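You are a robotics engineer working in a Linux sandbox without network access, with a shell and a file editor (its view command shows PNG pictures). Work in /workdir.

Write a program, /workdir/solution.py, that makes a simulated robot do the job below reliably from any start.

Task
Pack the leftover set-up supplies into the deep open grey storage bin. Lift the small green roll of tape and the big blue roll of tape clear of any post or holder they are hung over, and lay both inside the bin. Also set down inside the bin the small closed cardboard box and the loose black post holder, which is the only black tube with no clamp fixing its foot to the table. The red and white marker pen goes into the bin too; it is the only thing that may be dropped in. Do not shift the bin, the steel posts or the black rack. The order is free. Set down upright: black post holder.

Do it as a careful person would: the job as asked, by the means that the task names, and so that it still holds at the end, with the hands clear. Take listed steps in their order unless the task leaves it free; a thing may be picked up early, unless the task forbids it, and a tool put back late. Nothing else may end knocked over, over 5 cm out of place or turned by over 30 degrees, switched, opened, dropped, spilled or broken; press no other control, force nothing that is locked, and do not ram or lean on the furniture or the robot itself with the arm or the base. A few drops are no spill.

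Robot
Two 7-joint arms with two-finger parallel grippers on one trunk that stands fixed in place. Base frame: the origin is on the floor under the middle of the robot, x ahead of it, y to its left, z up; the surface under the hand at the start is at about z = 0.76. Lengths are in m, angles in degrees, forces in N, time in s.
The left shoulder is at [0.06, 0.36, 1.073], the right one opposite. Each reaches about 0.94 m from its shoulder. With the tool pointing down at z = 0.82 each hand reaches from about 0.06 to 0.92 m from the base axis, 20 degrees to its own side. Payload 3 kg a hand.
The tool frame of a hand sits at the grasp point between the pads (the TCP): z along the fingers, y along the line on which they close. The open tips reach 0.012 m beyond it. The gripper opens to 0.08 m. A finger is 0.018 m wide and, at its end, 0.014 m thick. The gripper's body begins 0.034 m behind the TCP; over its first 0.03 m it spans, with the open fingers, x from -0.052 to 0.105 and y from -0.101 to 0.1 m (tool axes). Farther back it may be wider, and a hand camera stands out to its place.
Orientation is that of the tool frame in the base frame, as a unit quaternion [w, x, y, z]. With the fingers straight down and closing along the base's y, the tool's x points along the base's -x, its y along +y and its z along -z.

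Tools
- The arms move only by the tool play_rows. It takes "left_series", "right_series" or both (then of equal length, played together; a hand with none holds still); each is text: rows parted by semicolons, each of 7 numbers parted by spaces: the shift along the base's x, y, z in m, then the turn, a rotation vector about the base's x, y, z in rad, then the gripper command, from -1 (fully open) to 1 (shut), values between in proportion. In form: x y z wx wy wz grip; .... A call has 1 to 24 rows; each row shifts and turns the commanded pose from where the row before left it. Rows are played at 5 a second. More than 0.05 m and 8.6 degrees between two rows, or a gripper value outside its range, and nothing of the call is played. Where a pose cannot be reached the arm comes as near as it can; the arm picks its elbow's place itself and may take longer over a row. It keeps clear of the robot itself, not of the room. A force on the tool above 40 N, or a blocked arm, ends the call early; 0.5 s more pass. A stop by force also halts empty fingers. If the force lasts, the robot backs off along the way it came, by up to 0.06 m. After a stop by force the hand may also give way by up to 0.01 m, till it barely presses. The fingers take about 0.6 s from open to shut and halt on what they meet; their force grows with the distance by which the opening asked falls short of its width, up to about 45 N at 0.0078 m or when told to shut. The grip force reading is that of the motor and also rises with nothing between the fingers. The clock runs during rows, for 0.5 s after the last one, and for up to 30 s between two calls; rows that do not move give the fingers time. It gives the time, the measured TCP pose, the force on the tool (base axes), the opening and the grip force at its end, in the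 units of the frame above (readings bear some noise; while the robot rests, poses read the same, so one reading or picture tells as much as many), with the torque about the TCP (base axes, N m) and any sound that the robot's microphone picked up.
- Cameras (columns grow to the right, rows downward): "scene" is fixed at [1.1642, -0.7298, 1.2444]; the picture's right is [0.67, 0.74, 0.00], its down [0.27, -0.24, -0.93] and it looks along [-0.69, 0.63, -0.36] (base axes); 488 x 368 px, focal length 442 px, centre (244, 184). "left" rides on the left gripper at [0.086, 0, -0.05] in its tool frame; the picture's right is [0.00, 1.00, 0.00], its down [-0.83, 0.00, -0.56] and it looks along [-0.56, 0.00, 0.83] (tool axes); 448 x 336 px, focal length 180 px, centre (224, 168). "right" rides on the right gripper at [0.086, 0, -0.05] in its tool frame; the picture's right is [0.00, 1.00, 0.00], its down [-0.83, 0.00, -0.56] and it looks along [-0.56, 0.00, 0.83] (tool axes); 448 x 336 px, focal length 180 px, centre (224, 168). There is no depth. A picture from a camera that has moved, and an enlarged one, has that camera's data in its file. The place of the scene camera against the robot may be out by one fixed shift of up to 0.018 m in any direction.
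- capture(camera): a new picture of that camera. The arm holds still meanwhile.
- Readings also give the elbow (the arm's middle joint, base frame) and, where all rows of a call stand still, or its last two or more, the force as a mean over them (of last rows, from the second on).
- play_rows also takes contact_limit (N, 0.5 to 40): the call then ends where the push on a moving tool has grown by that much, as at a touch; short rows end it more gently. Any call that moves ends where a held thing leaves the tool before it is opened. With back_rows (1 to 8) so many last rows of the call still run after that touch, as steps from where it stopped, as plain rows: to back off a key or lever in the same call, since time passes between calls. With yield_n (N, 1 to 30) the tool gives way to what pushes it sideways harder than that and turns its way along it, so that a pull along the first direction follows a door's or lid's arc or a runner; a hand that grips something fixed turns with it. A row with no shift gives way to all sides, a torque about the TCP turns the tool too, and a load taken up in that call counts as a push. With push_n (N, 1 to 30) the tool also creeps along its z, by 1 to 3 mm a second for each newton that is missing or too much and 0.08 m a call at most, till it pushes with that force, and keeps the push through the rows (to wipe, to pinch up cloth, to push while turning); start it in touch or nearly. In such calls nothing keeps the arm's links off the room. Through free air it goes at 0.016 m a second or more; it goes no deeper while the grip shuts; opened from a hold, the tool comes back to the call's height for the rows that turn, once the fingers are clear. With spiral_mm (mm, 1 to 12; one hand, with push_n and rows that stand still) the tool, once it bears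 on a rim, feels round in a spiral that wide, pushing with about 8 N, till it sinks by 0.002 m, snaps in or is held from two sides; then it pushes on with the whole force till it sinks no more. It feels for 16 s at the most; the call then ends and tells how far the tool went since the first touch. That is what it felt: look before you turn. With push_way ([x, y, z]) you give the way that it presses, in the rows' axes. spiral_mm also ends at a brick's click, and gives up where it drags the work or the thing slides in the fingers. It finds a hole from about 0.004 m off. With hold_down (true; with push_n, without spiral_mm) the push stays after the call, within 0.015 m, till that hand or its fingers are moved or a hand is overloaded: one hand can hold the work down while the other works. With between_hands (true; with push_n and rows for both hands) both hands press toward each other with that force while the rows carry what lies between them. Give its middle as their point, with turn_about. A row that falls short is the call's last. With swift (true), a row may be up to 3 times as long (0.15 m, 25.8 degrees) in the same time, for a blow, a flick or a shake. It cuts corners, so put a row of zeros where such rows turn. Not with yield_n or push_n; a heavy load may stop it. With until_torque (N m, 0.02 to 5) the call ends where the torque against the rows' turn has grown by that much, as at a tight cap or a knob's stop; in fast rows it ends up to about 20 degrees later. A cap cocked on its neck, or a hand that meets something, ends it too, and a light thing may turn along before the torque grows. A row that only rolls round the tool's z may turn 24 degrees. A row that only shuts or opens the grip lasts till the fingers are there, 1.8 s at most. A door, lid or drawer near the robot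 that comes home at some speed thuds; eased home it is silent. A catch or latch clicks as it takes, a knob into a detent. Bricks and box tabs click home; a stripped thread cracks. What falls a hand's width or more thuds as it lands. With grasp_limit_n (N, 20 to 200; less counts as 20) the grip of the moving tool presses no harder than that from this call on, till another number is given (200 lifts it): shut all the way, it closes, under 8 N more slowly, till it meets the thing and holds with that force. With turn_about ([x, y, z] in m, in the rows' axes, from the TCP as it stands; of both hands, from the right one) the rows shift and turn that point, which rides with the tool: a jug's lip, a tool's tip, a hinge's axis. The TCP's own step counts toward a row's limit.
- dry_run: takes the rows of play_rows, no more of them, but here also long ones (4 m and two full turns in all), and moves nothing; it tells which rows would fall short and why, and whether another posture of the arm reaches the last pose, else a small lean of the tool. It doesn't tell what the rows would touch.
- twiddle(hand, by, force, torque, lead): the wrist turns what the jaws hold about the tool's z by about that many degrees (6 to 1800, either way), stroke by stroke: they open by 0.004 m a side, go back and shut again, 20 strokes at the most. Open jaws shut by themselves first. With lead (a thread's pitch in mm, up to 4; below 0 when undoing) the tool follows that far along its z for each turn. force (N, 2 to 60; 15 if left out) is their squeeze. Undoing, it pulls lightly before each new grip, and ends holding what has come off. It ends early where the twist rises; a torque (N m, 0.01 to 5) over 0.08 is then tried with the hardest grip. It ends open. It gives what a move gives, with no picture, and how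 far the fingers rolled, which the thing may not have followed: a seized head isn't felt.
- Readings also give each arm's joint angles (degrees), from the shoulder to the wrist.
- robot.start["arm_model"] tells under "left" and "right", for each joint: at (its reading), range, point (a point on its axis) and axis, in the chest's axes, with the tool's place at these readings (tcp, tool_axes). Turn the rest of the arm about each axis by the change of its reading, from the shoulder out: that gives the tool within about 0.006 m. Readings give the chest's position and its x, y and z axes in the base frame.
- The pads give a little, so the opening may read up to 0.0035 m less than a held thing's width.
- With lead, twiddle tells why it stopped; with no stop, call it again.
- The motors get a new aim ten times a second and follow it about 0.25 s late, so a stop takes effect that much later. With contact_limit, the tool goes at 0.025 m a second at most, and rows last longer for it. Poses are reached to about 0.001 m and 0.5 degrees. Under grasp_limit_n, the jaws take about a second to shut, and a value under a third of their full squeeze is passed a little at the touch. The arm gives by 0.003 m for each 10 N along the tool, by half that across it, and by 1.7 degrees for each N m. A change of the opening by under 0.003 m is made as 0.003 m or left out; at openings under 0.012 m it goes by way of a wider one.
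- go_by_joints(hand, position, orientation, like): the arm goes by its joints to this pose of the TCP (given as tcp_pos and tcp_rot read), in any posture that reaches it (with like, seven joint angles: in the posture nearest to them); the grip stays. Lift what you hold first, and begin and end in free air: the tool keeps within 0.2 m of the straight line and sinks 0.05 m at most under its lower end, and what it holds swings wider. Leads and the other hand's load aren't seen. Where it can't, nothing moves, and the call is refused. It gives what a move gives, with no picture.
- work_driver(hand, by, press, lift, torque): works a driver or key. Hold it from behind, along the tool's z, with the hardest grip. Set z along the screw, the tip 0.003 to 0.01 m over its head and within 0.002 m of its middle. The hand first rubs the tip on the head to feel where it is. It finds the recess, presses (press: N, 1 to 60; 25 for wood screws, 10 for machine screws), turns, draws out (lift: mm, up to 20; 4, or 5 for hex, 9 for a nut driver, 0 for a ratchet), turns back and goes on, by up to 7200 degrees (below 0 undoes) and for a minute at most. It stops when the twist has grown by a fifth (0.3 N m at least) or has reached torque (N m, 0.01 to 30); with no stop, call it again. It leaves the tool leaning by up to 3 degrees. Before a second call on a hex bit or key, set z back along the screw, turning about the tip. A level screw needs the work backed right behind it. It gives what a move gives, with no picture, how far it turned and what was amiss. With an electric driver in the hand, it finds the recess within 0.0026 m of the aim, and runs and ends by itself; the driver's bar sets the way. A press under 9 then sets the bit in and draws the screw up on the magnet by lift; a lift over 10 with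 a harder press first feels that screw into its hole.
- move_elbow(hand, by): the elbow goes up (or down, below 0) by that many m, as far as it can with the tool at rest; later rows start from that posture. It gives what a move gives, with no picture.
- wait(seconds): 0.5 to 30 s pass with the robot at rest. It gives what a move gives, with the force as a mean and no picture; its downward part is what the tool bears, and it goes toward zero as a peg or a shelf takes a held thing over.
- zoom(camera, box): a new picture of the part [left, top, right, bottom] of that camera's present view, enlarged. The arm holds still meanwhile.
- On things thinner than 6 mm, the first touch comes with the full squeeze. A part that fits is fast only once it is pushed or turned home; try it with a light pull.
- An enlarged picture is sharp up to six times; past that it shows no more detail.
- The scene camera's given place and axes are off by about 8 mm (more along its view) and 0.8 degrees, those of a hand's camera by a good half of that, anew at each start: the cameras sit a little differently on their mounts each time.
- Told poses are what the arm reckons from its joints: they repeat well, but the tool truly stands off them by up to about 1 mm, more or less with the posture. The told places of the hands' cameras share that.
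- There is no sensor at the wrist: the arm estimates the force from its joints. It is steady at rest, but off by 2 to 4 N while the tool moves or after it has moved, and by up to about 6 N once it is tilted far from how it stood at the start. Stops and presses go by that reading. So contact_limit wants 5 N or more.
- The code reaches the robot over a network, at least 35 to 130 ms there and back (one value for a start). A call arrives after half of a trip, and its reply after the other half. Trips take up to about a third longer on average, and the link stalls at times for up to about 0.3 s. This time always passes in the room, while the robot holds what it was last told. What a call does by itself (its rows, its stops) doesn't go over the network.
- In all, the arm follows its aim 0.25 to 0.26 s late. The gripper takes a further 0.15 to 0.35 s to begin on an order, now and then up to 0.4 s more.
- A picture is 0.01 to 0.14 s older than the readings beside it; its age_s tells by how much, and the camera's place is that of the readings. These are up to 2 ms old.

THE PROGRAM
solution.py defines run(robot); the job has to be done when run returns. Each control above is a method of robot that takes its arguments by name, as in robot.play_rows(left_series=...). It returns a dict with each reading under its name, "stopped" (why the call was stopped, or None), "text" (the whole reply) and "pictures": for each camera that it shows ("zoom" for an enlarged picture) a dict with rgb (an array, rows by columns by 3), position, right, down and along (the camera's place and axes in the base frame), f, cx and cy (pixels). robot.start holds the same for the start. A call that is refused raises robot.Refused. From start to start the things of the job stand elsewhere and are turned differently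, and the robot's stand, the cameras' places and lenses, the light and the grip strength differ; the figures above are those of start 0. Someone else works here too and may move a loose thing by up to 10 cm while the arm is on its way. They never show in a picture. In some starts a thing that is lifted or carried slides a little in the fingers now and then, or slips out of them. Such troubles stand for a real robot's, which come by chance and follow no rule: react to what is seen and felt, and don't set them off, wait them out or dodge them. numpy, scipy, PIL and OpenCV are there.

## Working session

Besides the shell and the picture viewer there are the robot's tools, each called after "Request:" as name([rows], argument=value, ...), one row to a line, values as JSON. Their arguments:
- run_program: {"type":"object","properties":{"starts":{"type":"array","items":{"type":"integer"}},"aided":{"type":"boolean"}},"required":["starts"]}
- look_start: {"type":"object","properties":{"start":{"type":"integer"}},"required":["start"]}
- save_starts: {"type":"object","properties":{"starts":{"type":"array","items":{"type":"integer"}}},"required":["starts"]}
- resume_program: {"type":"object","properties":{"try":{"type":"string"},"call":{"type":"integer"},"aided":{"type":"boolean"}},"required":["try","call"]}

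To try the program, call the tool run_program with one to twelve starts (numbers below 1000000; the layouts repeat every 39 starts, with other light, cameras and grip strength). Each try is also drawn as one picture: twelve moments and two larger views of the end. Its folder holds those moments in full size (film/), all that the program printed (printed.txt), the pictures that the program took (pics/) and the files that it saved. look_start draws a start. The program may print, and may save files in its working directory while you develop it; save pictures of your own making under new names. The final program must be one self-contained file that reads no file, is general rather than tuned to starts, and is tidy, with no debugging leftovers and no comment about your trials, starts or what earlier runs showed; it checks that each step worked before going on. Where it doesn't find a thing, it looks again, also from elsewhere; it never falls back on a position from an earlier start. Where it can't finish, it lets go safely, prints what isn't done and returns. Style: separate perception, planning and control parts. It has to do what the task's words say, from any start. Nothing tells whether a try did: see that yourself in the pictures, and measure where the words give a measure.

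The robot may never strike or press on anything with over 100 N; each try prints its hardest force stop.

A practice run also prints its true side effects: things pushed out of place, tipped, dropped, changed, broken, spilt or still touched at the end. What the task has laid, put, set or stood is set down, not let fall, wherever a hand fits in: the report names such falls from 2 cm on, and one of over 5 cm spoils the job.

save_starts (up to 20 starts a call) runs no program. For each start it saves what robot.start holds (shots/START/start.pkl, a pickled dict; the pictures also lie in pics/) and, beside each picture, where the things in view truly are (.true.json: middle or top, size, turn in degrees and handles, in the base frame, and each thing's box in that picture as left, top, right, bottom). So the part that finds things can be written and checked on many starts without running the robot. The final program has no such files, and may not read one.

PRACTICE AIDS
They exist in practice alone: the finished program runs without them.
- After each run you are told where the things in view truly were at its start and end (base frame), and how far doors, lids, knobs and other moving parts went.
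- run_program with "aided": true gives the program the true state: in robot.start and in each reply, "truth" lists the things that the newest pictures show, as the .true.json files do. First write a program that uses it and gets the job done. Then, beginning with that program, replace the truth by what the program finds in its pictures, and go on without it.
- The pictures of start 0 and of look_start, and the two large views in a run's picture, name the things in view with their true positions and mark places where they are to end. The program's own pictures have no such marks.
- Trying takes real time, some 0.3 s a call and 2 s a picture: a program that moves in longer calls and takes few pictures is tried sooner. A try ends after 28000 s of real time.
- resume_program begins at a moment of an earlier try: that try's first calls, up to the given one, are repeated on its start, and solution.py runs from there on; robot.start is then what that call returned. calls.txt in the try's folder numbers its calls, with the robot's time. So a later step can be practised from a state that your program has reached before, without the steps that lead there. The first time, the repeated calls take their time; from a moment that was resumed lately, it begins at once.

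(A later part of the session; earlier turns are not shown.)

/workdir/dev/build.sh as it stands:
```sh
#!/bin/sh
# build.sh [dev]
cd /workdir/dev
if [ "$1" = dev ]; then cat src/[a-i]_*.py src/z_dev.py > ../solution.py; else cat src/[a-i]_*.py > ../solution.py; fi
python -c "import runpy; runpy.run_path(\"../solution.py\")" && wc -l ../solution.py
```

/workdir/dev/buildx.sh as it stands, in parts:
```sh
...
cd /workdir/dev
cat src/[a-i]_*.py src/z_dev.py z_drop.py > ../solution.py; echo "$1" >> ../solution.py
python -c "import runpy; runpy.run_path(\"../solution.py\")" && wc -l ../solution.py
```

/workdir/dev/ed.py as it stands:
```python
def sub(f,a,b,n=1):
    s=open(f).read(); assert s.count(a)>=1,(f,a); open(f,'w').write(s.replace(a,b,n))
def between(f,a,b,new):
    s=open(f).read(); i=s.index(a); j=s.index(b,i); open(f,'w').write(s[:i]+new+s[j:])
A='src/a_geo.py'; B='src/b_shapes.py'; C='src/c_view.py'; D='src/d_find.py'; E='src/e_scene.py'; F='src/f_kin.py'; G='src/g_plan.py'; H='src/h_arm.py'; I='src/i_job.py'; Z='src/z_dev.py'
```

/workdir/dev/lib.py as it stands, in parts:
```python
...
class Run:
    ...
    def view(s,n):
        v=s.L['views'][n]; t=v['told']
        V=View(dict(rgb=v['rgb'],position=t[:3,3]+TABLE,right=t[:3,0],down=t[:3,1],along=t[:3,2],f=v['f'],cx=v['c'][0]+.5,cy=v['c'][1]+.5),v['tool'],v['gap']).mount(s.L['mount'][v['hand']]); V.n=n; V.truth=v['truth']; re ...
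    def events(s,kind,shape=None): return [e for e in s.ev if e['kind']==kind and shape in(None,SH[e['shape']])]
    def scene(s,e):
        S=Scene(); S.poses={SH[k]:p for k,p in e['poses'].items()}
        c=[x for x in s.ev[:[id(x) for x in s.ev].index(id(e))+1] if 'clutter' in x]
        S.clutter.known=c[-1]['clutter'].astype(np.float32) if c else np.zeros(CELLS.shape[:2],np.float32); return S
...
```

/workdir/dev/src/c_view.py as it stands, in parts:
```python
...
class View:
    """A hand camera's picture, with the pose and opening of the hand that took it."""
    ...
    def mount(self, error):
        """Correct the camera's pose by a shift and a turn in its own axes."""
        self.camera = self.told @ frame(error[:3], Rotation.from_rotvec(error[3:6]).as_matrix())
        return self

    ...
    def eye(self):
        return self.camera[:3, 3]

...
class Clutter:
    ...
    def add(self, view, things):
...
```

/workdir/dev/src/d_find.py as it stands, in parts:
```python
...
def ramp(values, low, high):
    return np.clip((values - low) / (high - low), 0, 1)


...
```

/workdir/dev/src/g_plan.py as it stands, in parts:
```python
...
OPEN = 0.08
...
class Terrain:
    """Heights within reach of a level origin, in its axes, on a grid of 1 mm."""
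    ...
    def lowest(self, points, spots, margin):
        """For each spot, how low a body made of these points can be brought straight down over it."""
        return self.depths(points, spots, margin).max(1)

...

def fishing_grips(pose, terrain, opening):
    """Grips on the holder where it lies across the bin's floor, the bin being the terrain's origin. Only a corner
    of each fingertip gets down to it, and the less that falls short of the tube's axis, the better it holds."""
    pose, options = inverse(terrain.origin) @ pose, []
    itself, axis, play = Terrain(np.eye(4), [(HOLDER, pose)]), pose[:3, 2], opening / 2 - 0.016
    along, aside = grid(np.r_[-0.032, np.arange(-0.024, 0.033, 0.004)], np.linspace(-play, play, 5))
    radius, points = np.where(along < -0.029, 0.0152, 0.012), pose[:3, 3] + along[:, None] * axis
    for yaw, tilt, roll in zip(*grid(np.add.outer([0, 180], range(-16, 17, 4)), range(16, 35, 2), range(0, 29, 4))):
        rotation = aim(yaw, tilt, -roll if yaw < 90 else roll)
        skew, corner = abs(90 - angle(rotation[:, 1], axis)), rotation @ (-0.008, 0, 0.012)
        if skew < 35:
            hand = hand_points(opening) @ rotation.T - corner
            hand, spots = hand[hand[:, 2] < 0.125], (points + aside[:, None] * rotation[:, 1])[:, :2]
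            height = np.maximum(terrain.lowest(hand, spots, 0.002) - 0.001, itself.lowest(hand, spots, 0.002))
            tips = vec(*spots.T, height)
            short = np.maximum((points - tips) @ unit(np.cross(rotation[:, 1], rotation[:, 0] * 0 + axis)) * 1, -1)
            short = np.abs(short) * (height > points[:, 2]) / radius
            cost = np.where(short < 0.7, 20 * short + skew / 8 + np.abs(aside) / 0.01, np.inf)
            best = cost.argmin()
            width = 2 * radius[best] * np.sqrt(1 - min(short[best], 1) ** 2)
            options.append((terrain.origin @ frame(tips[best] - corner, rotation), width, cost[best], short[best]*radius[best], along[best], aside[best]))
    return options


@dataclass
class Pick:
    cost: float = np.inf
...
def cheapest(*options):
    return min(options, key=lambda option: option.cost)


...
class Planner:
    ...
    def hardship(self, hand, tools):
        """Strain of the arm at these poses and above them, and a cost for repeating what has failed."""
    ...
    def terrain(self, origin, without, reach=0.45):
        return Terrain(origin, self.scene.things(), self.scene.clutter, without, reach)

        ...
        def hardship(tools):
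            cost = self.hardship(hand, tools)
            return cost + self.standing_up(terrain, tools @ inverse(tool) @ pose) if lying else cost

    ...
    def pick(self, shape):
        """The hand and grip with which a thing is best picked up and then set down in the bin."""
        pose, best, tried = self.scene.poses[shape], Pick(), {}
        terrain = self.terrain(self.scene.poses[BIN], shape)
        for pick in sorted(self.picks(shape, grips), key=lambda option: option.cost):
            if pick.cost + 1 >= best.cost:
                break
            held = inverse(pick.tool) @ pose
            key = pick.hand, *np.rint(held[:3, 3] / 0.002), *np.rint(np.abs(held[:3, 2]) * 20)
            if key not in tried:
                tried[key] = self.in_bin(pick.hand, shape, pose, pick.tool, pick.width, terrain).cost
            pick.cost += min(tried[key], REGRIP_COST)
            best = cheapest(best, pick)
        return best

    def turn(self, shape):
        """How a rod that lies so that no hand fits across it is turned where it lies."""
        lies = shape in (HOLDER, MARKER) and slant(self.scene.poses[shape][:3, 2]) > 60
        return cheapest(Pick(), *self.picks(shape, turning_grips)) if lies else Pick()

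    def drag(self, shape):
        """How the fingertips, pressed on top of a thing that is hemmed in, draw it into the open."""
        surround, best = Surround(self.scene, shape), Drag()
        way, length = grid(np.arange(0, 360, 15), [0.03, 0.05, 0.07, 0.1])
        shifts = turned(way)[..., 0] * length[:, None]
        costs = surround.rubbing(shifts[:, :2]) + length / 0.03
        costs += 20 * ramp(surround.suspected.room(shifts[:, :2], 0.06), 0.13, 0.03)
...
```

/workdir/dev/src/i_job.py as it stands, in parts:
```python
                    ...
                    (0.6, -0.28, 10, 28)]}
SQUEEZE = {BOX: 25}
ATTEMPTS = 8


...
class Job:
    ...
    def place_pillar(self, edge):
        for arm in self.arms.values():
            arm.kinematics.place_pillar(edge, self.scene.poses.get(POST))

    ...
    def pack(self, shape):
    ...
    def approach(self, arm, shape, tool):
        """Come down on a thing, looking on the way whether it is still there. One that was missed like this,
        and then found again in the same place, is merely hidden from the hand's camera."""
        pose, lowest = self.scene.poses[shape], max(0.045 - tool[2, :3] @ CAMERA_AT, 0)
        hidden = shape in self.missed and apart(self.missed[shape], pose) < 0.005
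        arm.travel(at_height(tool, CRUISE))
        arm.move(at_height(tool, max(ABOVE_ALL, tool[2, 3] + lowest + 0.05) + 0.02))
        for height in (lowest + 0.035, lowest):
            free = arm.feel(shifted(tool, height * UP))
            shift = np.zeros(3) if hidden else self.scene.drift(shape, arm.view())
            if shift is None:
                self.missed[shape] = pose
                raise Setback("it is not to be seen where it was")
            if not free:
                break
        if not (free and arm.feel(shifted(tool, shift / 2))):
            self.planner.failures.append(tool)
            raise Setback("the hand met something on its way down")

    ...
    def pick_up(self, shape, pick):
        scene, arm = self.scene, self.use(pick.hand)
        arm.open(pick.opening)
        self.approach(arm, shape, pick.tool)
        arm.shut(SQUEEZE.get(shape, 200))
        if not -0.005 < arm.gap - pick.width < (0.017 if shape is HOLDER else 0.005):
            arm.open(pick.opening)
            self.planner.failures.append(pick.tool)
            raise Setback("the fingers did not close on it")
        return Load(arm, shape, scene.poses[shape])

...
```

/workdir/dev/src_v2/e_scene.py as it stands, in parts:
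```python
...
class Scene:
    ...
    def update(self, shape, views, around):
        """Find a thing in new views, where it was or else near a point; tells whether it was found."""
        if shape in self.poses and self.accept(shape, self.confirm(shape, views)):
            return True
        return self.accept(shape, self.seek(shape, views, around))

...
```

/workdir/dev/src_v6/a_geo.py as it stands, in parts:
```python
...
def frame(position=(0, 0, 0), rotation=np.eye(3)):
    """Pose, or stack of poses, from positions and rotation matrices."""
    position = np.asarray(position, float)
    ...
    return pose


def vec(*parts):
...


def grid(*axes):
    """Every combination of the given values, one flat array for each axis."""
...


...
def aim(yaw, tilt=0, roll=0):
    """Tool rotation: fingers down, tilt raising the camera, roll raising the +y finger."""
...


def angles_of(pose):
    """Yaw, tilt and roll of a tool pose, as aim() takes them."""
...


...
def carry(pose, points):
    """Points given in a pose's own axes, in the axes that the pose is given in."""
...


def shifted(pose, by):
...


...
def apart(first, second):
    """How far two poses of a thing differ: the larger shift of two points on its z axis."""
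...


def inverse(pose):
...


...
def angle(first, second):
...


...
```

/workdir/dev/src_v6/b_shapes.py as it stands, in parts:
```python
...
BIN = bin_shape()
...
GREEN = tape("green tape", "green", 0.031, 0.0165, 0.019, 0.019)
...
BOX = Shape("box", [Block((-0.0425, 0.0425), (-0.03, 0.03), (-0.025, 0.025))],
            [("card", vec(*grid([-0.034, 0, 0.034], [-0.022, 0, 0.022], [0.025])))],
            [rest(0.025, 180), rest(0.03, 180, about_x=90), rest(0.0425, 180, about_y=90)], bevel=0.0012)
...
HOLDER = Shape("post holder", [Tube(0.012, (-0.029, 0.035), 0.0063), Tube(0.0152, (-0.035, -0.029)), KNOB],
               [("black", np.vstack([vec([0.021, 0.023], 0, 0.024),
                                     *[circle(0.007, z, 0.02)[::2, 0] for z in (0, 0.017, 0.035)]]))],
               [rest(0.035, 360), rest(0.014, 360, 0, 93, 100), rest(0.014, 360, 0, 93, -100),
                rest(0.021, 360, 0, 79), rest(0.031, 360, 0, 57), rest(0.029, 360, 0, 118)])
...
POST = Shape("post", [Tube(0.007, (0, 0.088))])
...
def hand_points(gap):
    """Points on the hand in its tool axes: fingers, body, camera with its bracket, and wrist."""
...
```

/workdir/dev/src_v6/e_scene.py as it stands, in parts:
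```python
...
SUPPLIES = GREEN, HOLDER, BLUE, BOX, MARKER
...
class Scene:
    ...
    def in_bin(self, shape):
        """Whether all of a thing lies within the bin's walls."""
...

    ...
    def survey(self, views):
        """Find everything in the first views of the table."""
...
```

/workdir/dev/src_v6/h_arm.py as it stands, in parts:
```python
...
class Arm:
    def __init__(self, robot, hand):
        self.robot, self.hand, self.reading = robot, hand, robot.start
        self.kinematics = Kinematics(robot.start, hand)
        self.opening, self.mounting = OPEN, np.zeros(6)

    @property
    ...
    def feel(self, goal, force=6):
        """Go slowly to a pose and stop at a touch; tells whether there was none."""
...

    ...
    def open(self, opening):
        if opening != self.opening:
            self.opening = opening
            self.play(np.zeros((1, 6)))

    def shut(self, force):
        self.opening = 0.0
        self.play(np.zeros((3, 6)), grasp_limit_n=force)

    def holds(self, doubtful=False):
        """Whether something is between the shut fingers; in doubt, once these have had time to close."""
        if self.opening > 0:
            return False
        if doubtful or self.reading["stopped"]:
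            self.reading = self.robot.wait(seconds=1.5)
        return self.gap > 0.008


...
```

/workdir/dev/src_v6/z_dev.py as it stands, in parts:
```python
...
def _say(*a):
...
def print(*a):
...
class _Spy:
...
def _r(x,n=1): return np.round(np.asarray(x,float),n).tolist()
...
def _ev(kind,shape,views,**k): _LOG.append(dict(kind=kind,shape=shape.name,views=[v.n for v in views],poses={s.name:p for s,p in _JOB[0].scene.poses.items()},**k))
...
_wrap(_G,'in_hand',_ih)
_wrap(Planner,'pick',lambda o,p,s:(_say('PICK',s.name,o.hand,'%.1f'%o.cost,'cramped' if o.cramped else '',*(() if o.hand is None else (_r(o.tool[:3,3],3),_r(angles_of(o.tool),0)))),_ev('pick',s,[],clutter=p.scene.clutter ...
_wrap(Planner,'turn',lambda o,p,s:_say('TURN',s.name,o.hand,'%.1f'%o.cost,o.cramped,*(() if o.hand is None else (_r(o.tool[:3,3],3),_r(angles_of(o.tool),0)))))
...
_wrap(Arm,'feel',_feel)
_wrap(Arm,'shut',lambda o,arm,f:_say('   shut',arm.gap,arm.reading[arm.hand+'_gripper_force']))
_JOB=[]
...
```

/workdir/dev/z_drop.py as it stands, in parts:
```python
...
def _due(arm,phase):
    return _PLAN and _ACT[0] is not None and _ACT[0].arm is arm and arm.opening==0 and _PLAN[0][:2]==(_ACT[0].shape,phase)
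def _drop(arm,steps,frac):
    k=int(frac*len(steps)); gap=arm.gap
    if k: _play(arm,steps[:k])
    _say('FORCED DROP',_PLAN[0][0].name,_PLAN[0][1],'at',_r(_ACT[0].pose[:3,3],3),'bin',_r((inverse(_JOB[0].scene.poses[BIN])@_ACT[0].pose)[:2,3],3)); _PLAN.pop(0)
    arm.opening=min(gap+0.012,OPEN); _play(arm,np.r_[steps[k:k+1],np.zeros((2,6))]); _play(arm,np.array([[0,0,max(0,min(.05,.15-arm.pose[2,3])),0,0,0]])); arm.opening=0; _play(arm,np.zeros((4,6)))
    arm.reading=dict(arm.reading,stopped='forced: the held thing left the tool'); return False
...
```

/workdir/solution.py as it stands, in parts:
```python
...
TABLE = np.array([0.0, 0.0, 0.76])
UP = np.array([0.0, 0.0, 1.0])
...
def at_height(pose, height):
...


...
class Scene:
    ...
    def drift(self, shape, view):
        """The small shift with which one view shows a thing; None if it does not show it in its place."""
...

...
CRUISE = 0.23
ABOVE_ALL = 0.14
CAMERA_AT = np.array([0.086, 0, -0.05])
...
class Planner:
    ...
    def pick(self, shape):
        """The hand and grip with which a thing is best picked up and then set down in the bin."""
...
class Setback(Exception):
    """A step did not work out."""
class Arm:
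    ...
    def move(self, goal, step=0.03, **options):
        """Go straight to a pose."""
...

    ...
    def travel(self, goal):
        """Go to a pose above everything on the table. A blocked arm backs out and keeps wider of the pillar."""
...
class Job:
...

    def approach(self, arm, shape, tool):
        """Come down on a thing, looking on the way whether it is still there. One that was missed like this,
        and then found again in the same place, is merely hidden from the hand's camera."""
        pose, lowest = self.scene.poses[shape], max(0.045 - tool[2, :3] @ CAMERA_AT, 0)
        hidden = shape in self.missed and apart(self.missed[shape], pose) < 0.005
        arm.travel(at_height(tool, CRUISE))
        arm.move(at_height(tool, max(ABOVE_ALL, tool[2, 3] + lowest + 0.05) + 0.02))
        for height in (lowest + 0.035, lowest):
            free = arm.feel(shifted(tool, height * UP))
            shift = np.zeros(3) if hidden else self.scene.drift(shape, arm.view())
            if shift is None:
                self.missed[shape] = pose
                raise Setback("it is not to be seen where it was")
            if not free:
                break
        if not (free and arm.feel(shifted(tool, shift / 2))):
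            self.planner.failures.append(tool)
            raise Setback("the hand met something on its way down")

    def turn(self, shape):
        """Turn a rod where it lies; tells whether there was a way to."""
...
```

```bash
cd /workdir/dev; cat > e72.py <<'E'
from ed import *
between(G,'def fishing_grips','@dataclass\nclass Pick:','''def fishing_grips(pose, terrain, opening):
    """Tool poses, widths and costs for the holder where it lies across the bin, which is the terrain's origin.
    Only a corner of each fingertip gets down to it there, and the nearer to the tube's axis, the better it holds."""
    pose, play = inverse(terrain.origin) @ pose, opening / 2 - 0.016
    itself = Terrain(np.eye(4), [(HOLDER, pose)])
    along, aside = grid(np.r_[-0.032, np.arange(-0.024, 0.029, 0.004)], np.linspace(-play, play, 5))
    radius, on_axis = np.where(along < -0.029, 0.0152, 0.012), carry(pose, vec(0, 0, along))
    for yaw, tilt, roll in zip(*grid(np.add.outer([0, 180], range(-16, 17, 4)), range(16, 35, 2), range(0, 25, 4))):
        rotation = aim(yaw, tilt, -roll if yaw < 90 else roll)
        skew, corner = abs(90 - angle(rotation[:, 1], pose[:3, 2])), rotation @ (-0.008, 0, 0.012)
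        if skew > 40:
            continue
        hand = hand_points(opening) @ rotation.T - corner
        hand, spots = hand[hand[:, 2] < 0.125], (on_axis + aside[:, None] * rotation[:, 1])[:, :2]
        height, roomy = (terrain.lowest(hand, spots, margin) - 0.001 for margin in (0.002, 0.004))
        height = np.max([height, itself.lowest(hand, spots, 0.002), on_axis[:, 2] - 0.004], 0)
        short = np.maximum(height - on_axis[:, 2], 0) / radius
        costs = 20 * short + 3 * ramp(roomy - height, 0, 0.01) + skew / 8 + np.abs(aside) / 0.01 + np.abs(along) / 0.02
        best = np.where(short < 0.7, costs, np.inf).argmin()
        if short[best] < 0.7:
            tool = terrain.origin @ frame(vec(*spots[best], height[best]) - corner, rotation)
            yield tool, 2 * radius[best] * np.sqrt(1 - short[best] ** 2), costs[best]


''')
sub(G,'''            best = cheapest(best, pick)
        return best

    def turn(''','''            best = cheapest(best, pick)
        return self.fish(terrain) if best.hand is None and shape is HOLDER and self.scene.in_bin(shape) else best

    def fish(self, terrain):
        """The hand and grip with which the holder is taken out of the bin after it has toppled there."""
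        best = Pick()
        for opening in (0.038, 0.048, 0.06):
            options = sorted(fishing_grips(self.scene.poses[HOLDER], terrain, opening), key=lambda option: option[2])
            for tool, width, cost in options:
                for hand in self.arms if cost < best.cost else ():
                    best = cheapest(best, Pick(cost + self.hardship(hand, tool[None])[0], hand, tool, width, opening, False))
        return best

    def turn(''')
sub(I,'''        if not (free and arm.feel(shifted(tool, shift / 2))):
''','''        if free:
            arm.feel(shifted(tool, shift / 2))
        if apart(arm.pose, tool) > 0.004:
''')
# partial closing
sub(H,'''        self.opening, self.mounting = OPEN, np.zeros(6)
''','''        self.opening, self.gripping, self.mounting = OPEN, False, np.zeros(6)
''')
sub(H,'''            self.opening = opening
            self.play(np.zeros((1, 6)))

    def shut(self, force):
        self.opening = 0.0
''','''            self.opening, self.gripping = opening, False
            self.play(np.zeros((1, 6)))

    def shut(self, force, opening=0.0):
        self.opening, self.gripping = opening, True
''')
sub(H,'''        if self.opening > 0:
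            return False''','''        if not self.gripping:
            return False''')
sub(H,'return self.gap > 0.008','return self.gap > self.opening + 0.008')
sub(I,'''        arm.shut(SQUEEZE.get(shape, 200))
''','''        arm.shut(SQUEEZE.get(shape, 200), NARROWEST.get(shape, 0.0))
''')
sub(I,'''SQUEEZE = {BOX: 25}
''','''SQUEEZE = {BOX: 25}
NARROWEST = {GREEN: 0.044}  # should the roll slip, the fingers must not close on the post that it hangs over
''')
sub(Z,"lambda o,arm,f:_say('   shut'","lambda o,arm,*f:_say('   shut'")
sub(Z,"(_r(o.tool[:3,3],3),_r(angles_of(o.tool),0)))),_ev('pick'","(_r(o.tool[:3,3],3),_r(angles_of(o.tool),0),'w %.4f op %.3f'%(o.width,o.opening)))),_ev('pick'")
sub('z_drop.py',"arm.opening==0 and","arm.gripping and")
sub('z_drop.py',"k=int(frac*len(steps)); gap=arm.gap","k=int(frac*len(steps)); gap=arm.gap; was=arm.opening")
sub('z_drop.py',"arm.opening=0; _play","arm.opening=was; _play")
E
python e72.py; grep -n "def apart" -A4 src/a_geo.py; grep -n "def in_bin" -A14 src/e_scene.py
cat > z_fish.py <<'E'

# ---- resume with a holder lying in the bin (dev) ----
def run(robot):
    L=_pk.load(open('/workdir/runs/%s/log.pkl'%OLD,'rb')); ev=L['events']
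    e=[x for x in ev if x['kind']=='pick' and x['shape']=='post holder' and abs(x['poses']['post holder'][2,2])<0.5][0]
    spy=_Spy(robot); spy.start={**L['start'],**robot.start}
    job=Job(spy); _JOB.append(job)
    try:
        for h,a in job.arms.items(): a.mounting=L['mount'][h]
        views=[View(dict(rgb=v['rgb'],**_pic(v)),v['tool'],v['gap']).mount(L['mount'][v['hand']]) for v in L['views'][:13]]
        job.scene.survey(views); job.place_pillar(job.scene.clutter.edge)
        SH={s.name:s for s in (*SUPPLIES,BIN,POST)}
        job.scene.poses.update({SH[n]:p for n,p in e['poses'].items()}); job.scene.doubts.clear()
        job.busy='left'
        job.pack(HOLDER)
    except Exception: _say(_tb.format_exc()); _bi.print('CRASH',_tb.format_exc()[-400:])
    open('log.txt','w').write('\n'.join(_LINES)+'\n')
    _pk.dump(dict(views=_VIEWS,events=_LOG,mount=L['mount'],start=L['start']),open('log.pkl','wb'))
E
sed -n '/^class Run/,$p' lib.py; sed -n '/^class View/,/def project/p' src/c_view.py; for s in 027_start178 028_start192 028_start196; do grep -n "PICK post holder None" ../runs/$s/log.txt | head -1; done
```

```text
88:def apart(first, second):
89-    """How far two poses of a thing differ: the larger shift of two points on its z axis."""
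90-    return norm(carry(first - second, vec(0, 0, [-0.04, 0.04]))).max()
91-
92-
23:    def in_bin(self, shape):
24-        """Whether all of a thing lies within the bin's walls."""
25-        if shape not in self.poses or BIN not in self.poses:
26-            return False
27-        corners = carry(inverse(self.poses[BIN]) @ self.poses[shape], shape.corners)
28-        return bool((np.abs(corners) < (0.08, 0.122, 0.125)).all())
29-
30-    def packed(self, shape):
31-        inside = self.in_bin(shape) and shape not in self.doubts
32-        return inside and (shape is not HOLDER or self.poses[shape][2, 2] > UPRIGHT)
33-
34-    def finder(self, views, shape, wary=False):
35-        covers = [(other, pose) for other, pose in self.things() if other in (BIN, BOX) and other is not shape]
36-        return Finder(views, covers, self.misgiving) if wary else Finder(views, covers)
37-
class Run:
    def __init__(s,d):
        d=d if d.startswith('/') else glob.glob('/workdir/runs/'+d)[-1]
        s.d=d; s.L=pickle.load(open(d+'/log.pkl','rb')); s.ev=s.L['events']; s.K={h:Kinematics(s.L['start'],h) for h in SIDE}
    def view(s,n):
        v=s.L['views'][n]; t=v['told']
        V=View(dict(rgb=v['rgb'],position=t[:3,3]+TABLE,right=t[:3,0],down=t[:3,1],along=t[:3,2],f=v['f'],cx=v['c'][0]+.5,cy=v['c'][1]+.5),v['tool'],v['gap']).mount(s.L['mount'][v['hand']]); V.n=n; V.truth=v['truth']; return V
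    def events(s,kind,shape=None): return [e for e in s.ev if e['kind']==kind and shape in(None,SH[e['shape']])]
    def scene(s,e):
        S=Scene(); S.poses={SH[k]:p for k,p in e['poses'].items()}
        c=[x for x in s.ev[:[id(x) for x in s.ev].index(id(e))+1] if 'clutter' in x]
        S.clutter.known=c[-1]['clutter'].astype(np.float32) if c else np.zeros(CELLS.shape[:2],np.float32); return S
def crop(v,items,c,half,sc=3):
    im=draw(v,items,sc); x,y=np.int32((v.project(c[None])[0]+.5)*sc); h=int(half*sc); im=np.pad(im,((h,h),(h,h),(0,0))); x,y=np.clip(x,0,im.shape[1]-2*h),np.clip(y,0,im.shape[0]-2*h); return im[y:y+2*h,x:x+2*h]
class View:
    """A hand camera's picture, with the pose and opening of the hand that took it."""

    def __init__(self, picture, tool, gap):
        axes = np.stack([picture[key] for key in ("right", "down", "along")], 1)
        self.told = self.camera = frame(picture["position"] - TABLE, Rotation.from_matrix(axes).as_matrix())
        self.focal, self.centre = picture["f"], np.array([picture["cx"], picture["cy"]]) - 0.5
        self.rgb, self.tool, self.gap = np.asarray(picture["rgb"], np.float32), tool, gap
        self.log, self.fields = np.log(self.rgb + 12), {}

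    def mount(self, error):
        """Correct the camera's pose by a shift and a turn in its own axes."""
        self.camera = self.told @ frame(error[:3], Rotation.from_rotvec(error[3:6]).as_matrix())
        return self

    @property
    def eye(self):
        return self.camera[:3, 3]

    def project(self, points):
35:[160 306s  95c] PICK post holder None inf cramped
90:[267 603s 233c] PICK post holder None inf cramped
42:[186 340s 105c] PICK post holder None inf cramped
```

```bash
cd /workdir/dev; cat > e73.py <<'E'
from ed import *
between(I,'    def approach(','    def turn(','''    def approach(self, arm, shape, tool):
        """Come down on a thing, looking on the way whether it is still there. The bin's wall hides it from the
        hand's camera; and one that was missed like this, yet found again in the same place, is merely hidden too."""
        pose, lowest = self.scene.poses[shape], max(0.045 - tool[2, :3] @ CAMERA_AT, 0)
        hidden = self.scene.in_bin(shape) or shape in self.missed and apart(self.missed[shape], pose) < 0.005
        arm.travel(at_height(tool, CRUISE))
        arm.move(at_height(tool, max(ABOVE_ALL, tool[2, 3] + lowest + 0.05) + 0.02))
        for height in (lowest + 0.035, lowest):
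            free = arm.feel(shifted(tool, height * UP))
            shift = np.zeros(3) if hidden else self.scene.drift(shape, arm.view())
            if shift is None:
                self.missed[shape] = pose
                raise Setback("it is not to be seen where it was")
            if not free:
                break
        if not (free and arm.feel(shifted(tool, shift / 2))) and apart(arm.pose, tool) > 0.003:
            self.planner.failures.append(tool)
            raise Setback("the hand met something on its way down")

''')
sub('z_fish.py',"View(dict(rgb=v['rgb'],**_pic(v)),","View(_pic(v),")
sub('z_fish.py',"def run(robot):","def _pic(v):\n    t=v['told']; return dict(rgb=v['rgb'],position=t[:3,3]+TABLE,right=t[:3,0],down=t[:3,1],along=t[:3,2],f=v['f'],cx=v['c'][0]+.5,cy=v['c'][1]+.5)\ndef run(robot):")
sub('z_fish.py',"L=_pk.load(open('/workdir/runs/%s/log.pkl'%OLD,'rb'))","L=_pk.loads(_zl.decompress(_b64.b85decode(OLD)))")
sub('z_fish.py',"def _pic","import zlib as _zl, base64 as _b64\ndef _pic")
E
python e73.py; cat > buildf.py <<'E'
import sys,glob,pickle,zlib,base64
L=pickle.load(open('/workdir/runs/%s/log.pkl'%sys.argv[1],'rb'))
L['views']=L['views'][:13]; L['events']=[dict(kind=x['kind'],shape=x['shape'],poses=x['poses']) for x in L['events'] if x['kind']=='pick']
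s=''.join(open(f).read() for f in sorted(glob.glob('/workdir/dev/src/[a-i]_*.py'))+['/workdir/dev/src/z_dev.py','/workdir/dev/z_fish.py'])
open('/workdir/solution.py','w').write(s+'\nOLD=%r\n'%base64.b85encode(zlib.compress(pickle.dumps(L))))
E
python buildf.py 028_start196; ls -la ../solution.py; cat > q22.py <<'E'
from lib import *
for d in ('027_start178','028_start192','028_start196'):
    R=Run(d); e=[x for x in R.events('pick',HOLDER) if abs(x['poses']['post holder'][2,2])<0.5][0]; S=R.scene(e); S.clutter.edge=0.4
    P=Planner(S,R.K)
    for k in R.K.values(): k.place_pillar(S.poses[POST][0,3]-0.3,S.poses[POST])
    t=time.time(); o=P.pick(HOLDER); B=inverse(S.poses[BIN])
    print(d,'%.0fs'%(time.time()-t),o.hand,'%.1f'%o.cost,*(() if o.hand is None else ((B@o.tool)[:3,3].round(3),angles_of(B@o.tool).round(),round(o.width,4),o.opening)))
E
python q22.py
```

```text
-rw-r--r-- 1 agent agent 6071425 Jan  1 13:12 ../solution.py
027_start178 4s right 4.6 [ 0.039 -0.04   0.033] [-180.   26.   12.] 0.024 0.06
028_start192 4s right 6.8 [ 0.032 -0.058  0.033] [168.  24.  12.] 0.0304 0.06
028_start196 4s left 2.1 [-0.036 -0.047  0.033] [ -4.  24. -12.] 0.024 0.038
```

Request:
resume_program(try="028_start196", call=186, aided=true)

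```text
start 196: the program ran to its end; ended at 599 s after 124 calls; force stops 0; side effects: none; picture: runs/045_start196/film.png
truly, at the start (base frame, m): masking tape middle [0.52, 0.083, 0.772], turned -90.0 degrees; parts bin top [0.482, -0.167, 0.764], turned -162.0 degrees; short screw box middle [0.426, -0.465, 0.785], turned 137.0 degrees; insulating tape middle [0.66, 0.285, 0.784], turned -90.0 degrees; tall post holder middle [0.515, 0.1, 0.795], turned -90.0 degrees; marker pen middle [0.541, 0.356, 0.769], turned -95.0 degrees; parts bin middle [0.482, -0.167, 0.822], turned -162.0 degrees; upper mirror knob middle [0.667, 0.068, 0.862], turned to 0.0 degrees (shut 0.0, open 120.0); lower mirror knob middle [0.691, 0.092, 0.828], turned to 0.0 degrees (shut 0.0, open 120.0); long optical post middle [0.66, 0.279, 0.803], turned -90.0 degrees; short optical post middle [0.66, 0.24, 0.791], turned -90.0 degrees; post rack middle [0.66, 0.22, 0.773], turned -90.0 degrees; medium optical post middle [0.75, 0.17, 0.79], turned -90.0 degrees; beam shutter middle [0.71, -0.392, 0.865], slid to 0.0 (shut 0.0, open 0.025); freshly glued mirror middle [0.75, 0.25, 0.768], turned -80.0 degrees; filter wheel middle [0.734, -0.318, 0.845], turned to 0.0 degrees (shut 0.0, open 270.0)
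truly, at the end (base frame, m): masking tape middle [0.52, 0.083, 0.772], turned -90.0 degrees; parts bin top [0.482, -0.167, 0.764], turned -162.0 degrees; short screw box middle [0.426, -0.465, 0.785], turned 137.0 degrees; insulating tape middle [0.484, -0.208, 0.773], turned -148.0 degrees; tall post holder middle [0.421, -0.122, 0.799], turned -154.0 degrees; marker pen middle [0.541, 0.356, 0.769], turned -95.0 degrees; parts bin middle [0.482, -0.167, 0.822], turned -162.0 degrees; hex key middle [0.635, -0.24, 0.762], turned -90.0 degrees; waveplate lever middle [0.714, -0.128, 0.854], turned to -0.0 degrees (shut 0.0, open 46.0); cured mirror middle [0.633, -0.1, 0.768], turned -98.0 degrees; filter wheel middle [0.734, -0.318, 0.845], turned to 0.0 degrees (shut 0.0, open 270.0); beam shutter middle [0.71, -0.392, 0.865], slid to 0.0 (shut 0.0, open 0.025); upper mirror knob middle [0.667, 0.068, 0.862], turned to 0.0 degrees (shut 0.0, open 120.0); lower mirror knob middle [0.691, 0.092, 0.828], turned to 0.0 degrees (shut 0.0, open 120.0); beam block on its post middle [0.87, -0.31, 0.825], turned 0.0 degrees
truly, parts that move: upper mirror knob turns from 0 (shut) to 120 (open) degrees: 0 at the start, 0 to 0 on the way, 0 at the end; lower mirror knob turns from 0 (shut) to 120 (open) degrees: 0 at the start, 0 to 0 on the way, 0 at the end; beam shutter slides from 0 (shut) to 25 (open) mm: 0 at the start, 0 to 0 on the way, 0 at the end; filter wheel turns from 0 (shut) to 270 (open) degrees: 0 at the start, 0 to 0 on the way, 0 at the end; waveplate lever turns from 0 (shut) to 46 (open) degrees: -0 at the start, -0 to -0 on the way, -0 at the end; laser key switch turns from 0 (shut) to 90 (open) degrees: 0 at the start, 0 to 0 on the way, 0 at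 the end
post holder: it cannot be set down there as it is held
post holder: it cannot be set down there as it is held
post holder: it cannot be set down there as it is held
```

```bash
cd /workdir; cp dev/final_v6.py solution.py; d=$(ls -d runs/* | tail -1); echo $d; grep -v "search\|confirm" $d/log.txt | cut -c1-190
```

```text
runs/045_start196
[ 13 388s  41c] PICK post holder left 1.4  [0.503, -0.112, 0.033] [-166.0, 24.0, -12.0] w 0.0240 op 0.048
[ 20 409s  41c]    shut 0.0242 29.2
[ 25 417s  42c]    in_hand post holder 3 1.13/1.14 moved [-1.2, 2.3, 0.0] [-1.0, -1.0, -1.0] gap 0.0242 err [0.2, 0.3, 1.0] yaw -95.3 tilt 87/92
[ 25 417s  42c] PLACE post holder inf
[ 25 417s  42c] PRINT post holder: it cannot be set down there as it is held
[ 26 420s  42c] PLACE table post holder inf
[ 26 420s  42c] PRINT post holder: it cannot be set down there as it is held
[ 27 423s  43c] PLACE lying table post holder 0.6 tool [-0.058, -0.422, 0.03] [42.0, 27.0, -12.0] rest [-0.05, -0.422, 0.015] fall 0 over 15
[ 30 427s  44c]    in_hand post holder 4 1.15/1.14 moved [-0.9, 1.9, 0.3] [-1.0, -0.0, -2.0] gap 0.024 err [0.4, 0.0, 0.5] yaw -87.2 tilt 90/89
[ 32 438s  44c] STOP play_rows stopped in row 20 (left hand): the force on the tool changed by as much as was asked; the commanded pose now l [1.2, 1.8, -2.4]
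[ 32 438s  44c]    TOUCH off [0.1, -0.3, 2.4] F [1.2, 1.8, -2.4] gap 0.024
[ 48 462s  49c] PICK post holder left 30.2  [0.4, 0.244, 0.021] [-120.0, -36.0, 0.0] w 0.0244 op 0.044
[ 61 491s  51c]    shut 0.0254 29.3
[ 66 499s  52c]    in_hand post holder 10 0.86/0.87 moved [-1.1, -0.0, -4.9] [-2.0, -8.0, -1.0] gap 0.0254 err [1.3, 1.3, 4.9] yaw -97.2 tilt 82/92
[ 66 499s  52c] PLACE post holder inf
[ 66 499s  52c] PRINT post holder: it cannot be set down there as it is held
[ 67 502s  53c] PLACE table post holder 0.6 tool [-0.051, -0.421, 0.029] [162.0, 62.0, -1.0] rest [-0.05, -0.422, 0.035] fall 0 over 15
[ 71 508s  53c]    in_hand post holder 11 0.85/0.86 moved [-1.6, 0.3, 3.4] [-1.0, 4.0, 1.0] gap 0.0254 err [2.8, 1.5, -1.6] yaw -6.1 tilt 4/7
[ 71 508s  54c] PLACE table post holder 0.6 tool [-0.053, -0.42, 0.032] [162.0, 59.0, -1.0] rest [-0.05, -0.422, 0.035] fall 0 over 15
[ 73 510s  54c]    in_hand post holder 12 0.90/0.89 moved [0.2, -0.0, 0.1] [-0.0, -0.0, 0.0] gap 0.0254 err [1.9, 1.4, -1.3] yaw -6.3 tilt 0/3
[ 75 520s  54c] STOP play_rows stopped in row 20 (left hand): the force on the tool changed by as much as was asked; the commanded pose now l [1.3, 2.3, -3.2]
[ 75 520s  54c]    TOUCH off [-0.0, 0.3, 2.0] F [1.3, 2.3, -3.2] gap 0.0254
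[ 92 547s  57c] PICK post holder right 0.3  [0.399, 0.255, 0.051] [-176.0, 12.0, -0.0] w 0.0390 op 0.059
[101 563s  58c]    shut 0.0389 28.8
[105 569s  59c]    in_hand post holder 18 1.13/1.13 moved [-0.4, -0.6, 0.4] [-1.0, 1.0, 3.0] gap 0.0389 err [1.9, -0.6, -0.9] yaw -12.9 tilt 1/0
[105 569s  59c] PLACE post holder 0.3 tool [0.045, -0.061, 0.056] [178.0, 11.0, -0.0] rest [0.045, -0.068, 0.039] fall 0 over 49
[108 574s  60c]    in_hand post holder 19 1.12/1.12 moved [-1.3, -0.8, 0.4] [-0.0, 0.0, 1.0] gap 0.0389 err [-0.2, -0.6, -1.3] yaw -12.8 tilt 0/1
[110 580s  60c] STOP play_rows stopped in row 11 (right hand): the force on the tool changed by as much as was asked; the commanded pose now  [-1.0, 1.5, 0.2]
[110 580s  60c]    TOUCH off [0.6, -0.4, 2.4] F [-1.0, 1.5, 0.2] gap 0.0389
[124 599s  62c] SETTLED post holder [20, 21, 22] 1.19 [0.045, -0.067, 0.039] err [0.1, -0.6, -0.1] yaw -10.1 tilt 1/0 doubts []
```

```bash
cd /workdir/dev; python buildf.py 028_start192
```

```text
(no output)
```

Request:
resume_program(try="028_start192", call=267, aided=true)

```text
start 192: the program ran to its end; ended at 1206 s after 220 calls; force stops 0; side effects: deck holder tipped; picture: runs/046_start192/film.png
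truly, at the start (base frame, m): masking tape middle [0.52, 0.133, 0.772], turned -90.0 degrees; parts bin top [0.469, -0.043, 0.764], turned -91.0 degrees; short screw box middle [0.56, -0.277, 0.785], turned -28.0 degrees; insulating tape middle [0.66, 0.335, 0.784], turned -90.0 degrees; tall post holder middle [0.515, 0.15, 0.795], turned -90.0 degrees; marker pen middle [0.584, 0.513, 0.769], turned 95.0 degrees; parts bin middle [0.469, -0.043, 0.822], turned -91.0 degrees; waveplate lever middle [0.714, -0.079, 0.854], turned to -0.0 degrees (shut 0.0, open 46.0); filter wheel middle [0.734, -0.268, 0.845], turned to 0.0 degrees (shut 0.0, open 270.0); upper mirror knob middle [0.667, 0.118, 0.862], turned to 0.0 degrees (shut 0.0, open 120.0); cured mirror middle [0.633, -0.05, 0.768], turned -98.0 degrees; beam shutter middle [0.71, -0.342, 0.865], slid to 0.0 (shut 0.0, open 0.025); hex key middle [0.635, -0.19, 0.762], turned -90.0 degrees; lower mirror knob middle [0.691, 0.142, 0.828], turned to 0.0 degrees (shut 0.0, open 120.0); long optical post middle [0.66, 0.329, 0.803], turned -90.0 degrees; beam block on its post middle [0.87, -0.26, 0.825], turned 0.0 degrees
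truly, at the end (base frame, m): masking tape middle [0.52, 0.133, 0.772], turned -90.0 degrees; short screw box middle [0.56, -0.277, 0.785], turned -28.0 degrees; insulating tape middle [0.666, 0.132, 0.769], turned -97.0 degrees; tall post holder middle [0.396, -0.352, 0.774], turned -60.0 degrees; marker pen middle [0.584, 0.513, 0.769], turned 95.0 degrees; parts bin middle [0.468, -0.043, 0.823], turned -91.0 degrees; beam shutter middle [0.71, -0.342, 0.865], slid to 0.0 (shut 0.0, open 0.025); hex key middle [0.635, -0.19, 0.762], turned -90.0 degrees; filter wheel middle [0.734, -0.268, 0.845], turned to 0.0 degrees (shut 0.0, open 270.0); waveplate lever middle [0.714, -0.079, 0.854], turned to -0.0 degrees (shut 0.0, open 46.0); cured mirror middle [0.633, -0.05, 0.768], turned -98.0 degrees
truly, parts that move: waveplate lever turns from 0 (shut) to 46 (open) degrees: -0 at the start, -0 to -0 on the way, -0 at the end; filter wheel turns from 0 (shut) to 270 (open) degrees: 0 at the start, 0 to 0 on the way, 0 at the end; upper mirror knob turns from 0 (shut) to 120 (open) degrees: 0 at the start, -5.8 to 0 on the way, -5.8 at the end; beam shutter slides from 0 (shut) to 25 (open) mm: 0 at the start, 0 to 0 on the way, 0 at the end; lower mirror knob turns from 0 (shut) to 120 (open) degrees: 0 at the start, 0 to 0 on the way, 0 at the end; laser key switch turns from 0 (shut) to 90 (open) degrees: 0 at the start, 0 to 0 on the way, 0 at the end; current dial turns from 0 (shut) to 270 (open) degrees: 0 at the start, 0 to 0 on the way, 0 at the end
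post holder: the fingers did not close on it
post holder: stopped in row 6 (left hand): the held thing left the tool; the commanded pose is now the measured one
post holder: the fingers did not close on it
post holder: the fingers did not close on it
post holder: the fingers did not close on it
post holder: it cannot be set down there as it is held
post holder: it cannot be set down there as it is held
post holder: stopped in row 10 (right hand): the held thing left the tool; the commanded pose is now the measured one
post holder: it cannot be set down there as it is held
post holder: it cannot be set down there as it is held
```

```bash
cd /workdir; d=$(ls -d runs/* | tail -1); echo $d; grep -v "search\|confirm\|PRINT\|as was asked" $d/log.txt | cut -c1-170; cd dev; python buildf.py 027_start178
```

```text
runs/046_start192
[ 12 649s  74c]    SEEK post holder [0, 1, 2] 0.98 [0.389, -0.037, 0.018] err [-0.0, -1.3, 1.1] yaw -95.4 tilt 87/92
[ 12 649s  79c] PICK post holder right 7.1  [0.397, -0.072, 0.035] [81.0, 22.0, 12.0] w 0.0302 op 0.038
[ 23 700s  79c]    shut 0.0 33.2
[ 35 718s 121c]    SEEK post holder [3, 4, 5] 1.00 [0.394, -0.024, 0.018] err [0.3, 0.2, 0.6] yaw -95.1 tilt 88/92
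[ 35 718s 123c] PICK post holder left 13.2  [0.408, -0.014, 0.036] [-75.0, 22.0, -16.0] w 0.0220 op 0.060
[ 47 772s 124c]    shut 0.0221 43.8
[ 49 774s 124c] STOP play_rows stopped in row 6 (left hand): the held thing left the tool; the commanded pose is now the measured one [1.7, 0.6, -0.7]
[ 49 774s 124c]    TOUCH off [0.0, 0.1, -51.2] F [1.7, 0.6, -0.7] gap 0.0
[ 61 792s 160c]    SEEK post holder [6, 7, 8] 1.07 [0.386, -0.026, 0.019] err [-0.1, -2.2, -0.1] yaw -179.3 tilt 87/93
[ 61 792s 164c] PICK post holder left 10.7  [0.403, -0.002, 0.034] [-79.0, 32.0, -20.0] w 0.0235 op 0.060
[ 69 837s 164c] STOP play_rows stopped in row 2 (left hand): the held thing left the tool; the commanded pose is now the measured one [0.5, 0.5, 1.8]
[ 69 837s 164c]    shut 0.0 32.7
[ 81 854s 203c]    SEEK post holder [9, 10, 11] 1.05 [0.387, -0.031, 0.018] err [-0.2, -1.4, -0.6] yaw 179.6 tilt 88/93
[ 81 854s 207c] PICK post holder right 11.7  [0.4, -0.068, 0.038] [81.0, 20.0, 16.0] w 0.0288 op 0.048
[ 92 904s 207c]    shut 0.0 30.2
[104 922s 241c]    SEEK post holder [12, 13, 14] 1.02 [0.398, -0.022, 0.018] err [-0.3, -0.8, -0.7] yaw 179.8 tilt 87/93
[104 922s 244c] PICK post holder left 7.6  [0.404, -0.01, 0.034] [-75.0, 24.0, -12.0] w 0.0235 op 0.048
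[116 976s 244c]    shut 0.0178 39.3
[128 993s 275c]    SEEK post holder [15, 16, 17] 1.10 [0.394, -0.026, 0.019] err [0.1, -1.0, -0.9] yaw 117.6 tilt 89/93
[128 993s 278c] PICK post holder left 4.4  [0.407, -0.005, 0.033] [-79.0, 28.0, -16.0] w 0.0239 op 0.060
[136 1039s 278c]    shut 0.0235 42.9
[141 1047s 279c]    in_hand post holder 18 0.77/0.95 moved [5.5, 10.8, -7.4] [-3.0, -3.0, 1.0] gap 0.0232 err [0.7, 0.0, 4.6] yaw -126.7 tilt 85/92
[141 1047s 279c] PLACE post holder inf
[142 1050s 279c] PLACE table post holder inf
[143 1052s 280c] PLACE lying table post holder 0.5 tool [-0.345, -0.038, 0.026] [-29.0, 33.0, -16.0] rest [-0.334, -0.05, 0.015] fall -0 over 15
[146 1056s 281c]    in_hand post holder 19 1.02/1.02 moved [-0.8, 0.9, 1.1] [0.0, 1.0, -0.0] gap 0.0232 err [0.8, -0.9, 4.0] yaw -49.2 tilt 89/87
[148 1066s 281c]    TOUCH off [0.2, -0.3, 7.8] F [1.8, -1.7, 2.6] gap 0.0232
[161 1085s 284c] PICK post holder right 36.0  [0.413, 0.275, 0.018] [61.0, -9.0, 0.0] w 0.0244 op 0.044
[174 1111s 286c]    shut 0.0243 43.0
[176 1114s 286c] STOP play_rows stopped in row 10 (right hand): the held thing left the tool; the commanded pose is now the measured one [1.6, -0.4, 0.6]
[176 1114s 286c]    TOUCH off [0.5, -0.5, -30.3] F [1.6, -0.4, 0.6] gap 0.0
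[188 1133s 297c]    SEEK post holder [25, 26, 27] 1.05 [0.414, 0.292, 0.014] err [-0.1, -1.2, -0.2] yaw -179.4 tilt 87/93
[188 1133s 297c] PICK post holder right 36.0  [0.407, 0.278, 0.018] [63.0, -9.0, 0.0] w 0.0244 op 0.044
[198 1164s 299c]    shut 0.0243 42.7
[203 1172s 300c]    in_hand post holder 30 0.89/0.88 moved [-2.5, -0.0, 1.1] [-103.0, -1.0, 21.0] gap 0.0243 err [6.9, -1.3, 4.0] yaw 8.6 tilt 88/93
[203 1172s 300c] PLACE post holder inf
[204 1175s 300c] PLACE table post holder inf
[205 1178s 301c] PLACE lying table post holder 3.4 tool [0.321, -0.053, 0.019] [-149.0, -11.0, 0.0] rest [0.307, -0.062, 0.015] fall 0 over 15
[210 1185s 302c]    in_hand post holder 31 0.77/0.78 moved [1.5, -0.7, 4.0] [1.0, 9.0, 2.0] gap 0.0243 err [2.1, 2.3, 5.1] yaw 165.1 tilt 80/102
[210 1185s 302c] PLACE lying table post holder 4.0 tool [0.322, -0.054, 0.02] [-149.0, -21.0, -0.0] rest [0.307, -0.062, 0.015] fall 0 over 15
[215 1190s 303c]    in_hand post holder 32 NONE 0.67/0.73 gap 0.0243
```

Request:
resume_program(try="027_start178", call=160, aided=true)

```text
start 178: the program ran to its end; ended at 904 s after 249 calls; force stops 0; side effects: deck holder tipped; picture: runs/047_start178/film.png
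truly, at the start (base frame, m): masking tape middle [0.72, 0.133, 0.772], turned -90.0 degrees; parts bin top [0.643, -0.185, 0.764], turned 177.0 degrees; short screw box middle [0.639, -0.403, 0.785], turned -104.0 degrees; insulating tape middle [0.86, 0.335, 0.784], turned -90.0 degrees; tall post holder middle [0.715, 0.15, 0.795], turned -90.0 degrees; marker pen middle [0.742, 0.357, 0.769], turned 175.0 degrees; parts bin middle [0.643, -0.185, 0.822], turned 177.0 degrees; beam shutter middle [0.91, -0.342, 0.865], slid to 0.0 (shut 0.0, open 0.025); hex key middle [0.835, -0.19, 0.762], turned -90.0 degrees; filter wheel middle [0.934, -0.268, 0.845], turned to 0.0 degrees (shut 0.0, open 270.0)
truly, at the end (base frame, m): masking tape middle [0.72, 0.133, 0.772], turned -90.0 degrees; parts bin top [0.643, -0.185, 0.764], turned 177.0 degrees; short screw box middle [0.639, -0.403, 0.785], turned -104.0 degrees; insulating tape middle [0.647, -0.219, 0.773], turned -60.0 degrees; tall post holder middle [0.597, 0.27, 0.778], turned 7.0 degrees; marker pen middle [0.742, 0.357, 0.769], turned 175.0 degrees; parts bin middle [0.643, -0.185, 0.822], turned 177.0 degrees; long optical post middle [0.86, 0.329, 0.803], turned -90.0 degrees; short optical post middle [0.86, 0.29, 0.791], turned -90.0 degrees; upper mirror knob middle [0.867, 0.118, 0.862], turned to 0.0 degrees (shut 0.0, open 120.0); post rack middle [0.86, 0.27, 0.773], turned -90.0 degrees; lower mirror knob middle [0.891, 0.142, 0.828], turned to 0.0 degrees (shut 0.0, open 120.0); medium optical post middle [0.95, 0.22, 0.79], turned -90.0 degrees; freshly glued glass cube middle [0.94, 0.37, 0.775], turned -105.0 degrees; freshly glued mirror middle [0.95, 0.3, 0.768], turned -80.0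 degrees; lid middle [0.87, 0.56, 0.81], turned -90.0 degrees
truly, parts that move: beam shutter slides from 0 (shut) to 25 (open) mm: 0 at the start, 0 to 0 on the way, 0 at the end; filter wheel turns from 0 (shut) to 270 (open) degrees: 0 at the start, 0 to 0 on the way, 0 at the end; upper mirror knob turns from 0 (shut) to 120 (open) degrees: 0 at the start, 0 to 0 on the way, 0 at the end; lower mirror knob turns from 0 (shut) to 120 (open) degrees: 0 at the start, 0 to 0 on the way, 0 at the end; waveplate lever turns from 0 (shut) to 46 (open) degrees: -0 at the start, -0 to -0 on the way, -0 at the end
post holder: the fingers did not close on it
post holder: stopped in row 1 (right hand): the held thing left the tool; the commanded pose is now the measured one
post holder: stopped in row 7 (right hand): the held thing left the tool; the commanded pose is now the measured one
post holder: it cannot be set down there as it is held
post holder: it cannot be set down there as it is held
post holder: it cannot be set down there as it is held
post holder: it cannot be set down there as it is held
post holder: it cannot be set down there as it is held
post holder: it cannot be set down there as it is held
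post holder: it cannot be set down there as it is held
post holder: it cannot be set down there as it is held
post holder: it cannot be set down there as it is held
post holder: it cannot be set down there as it is held
```

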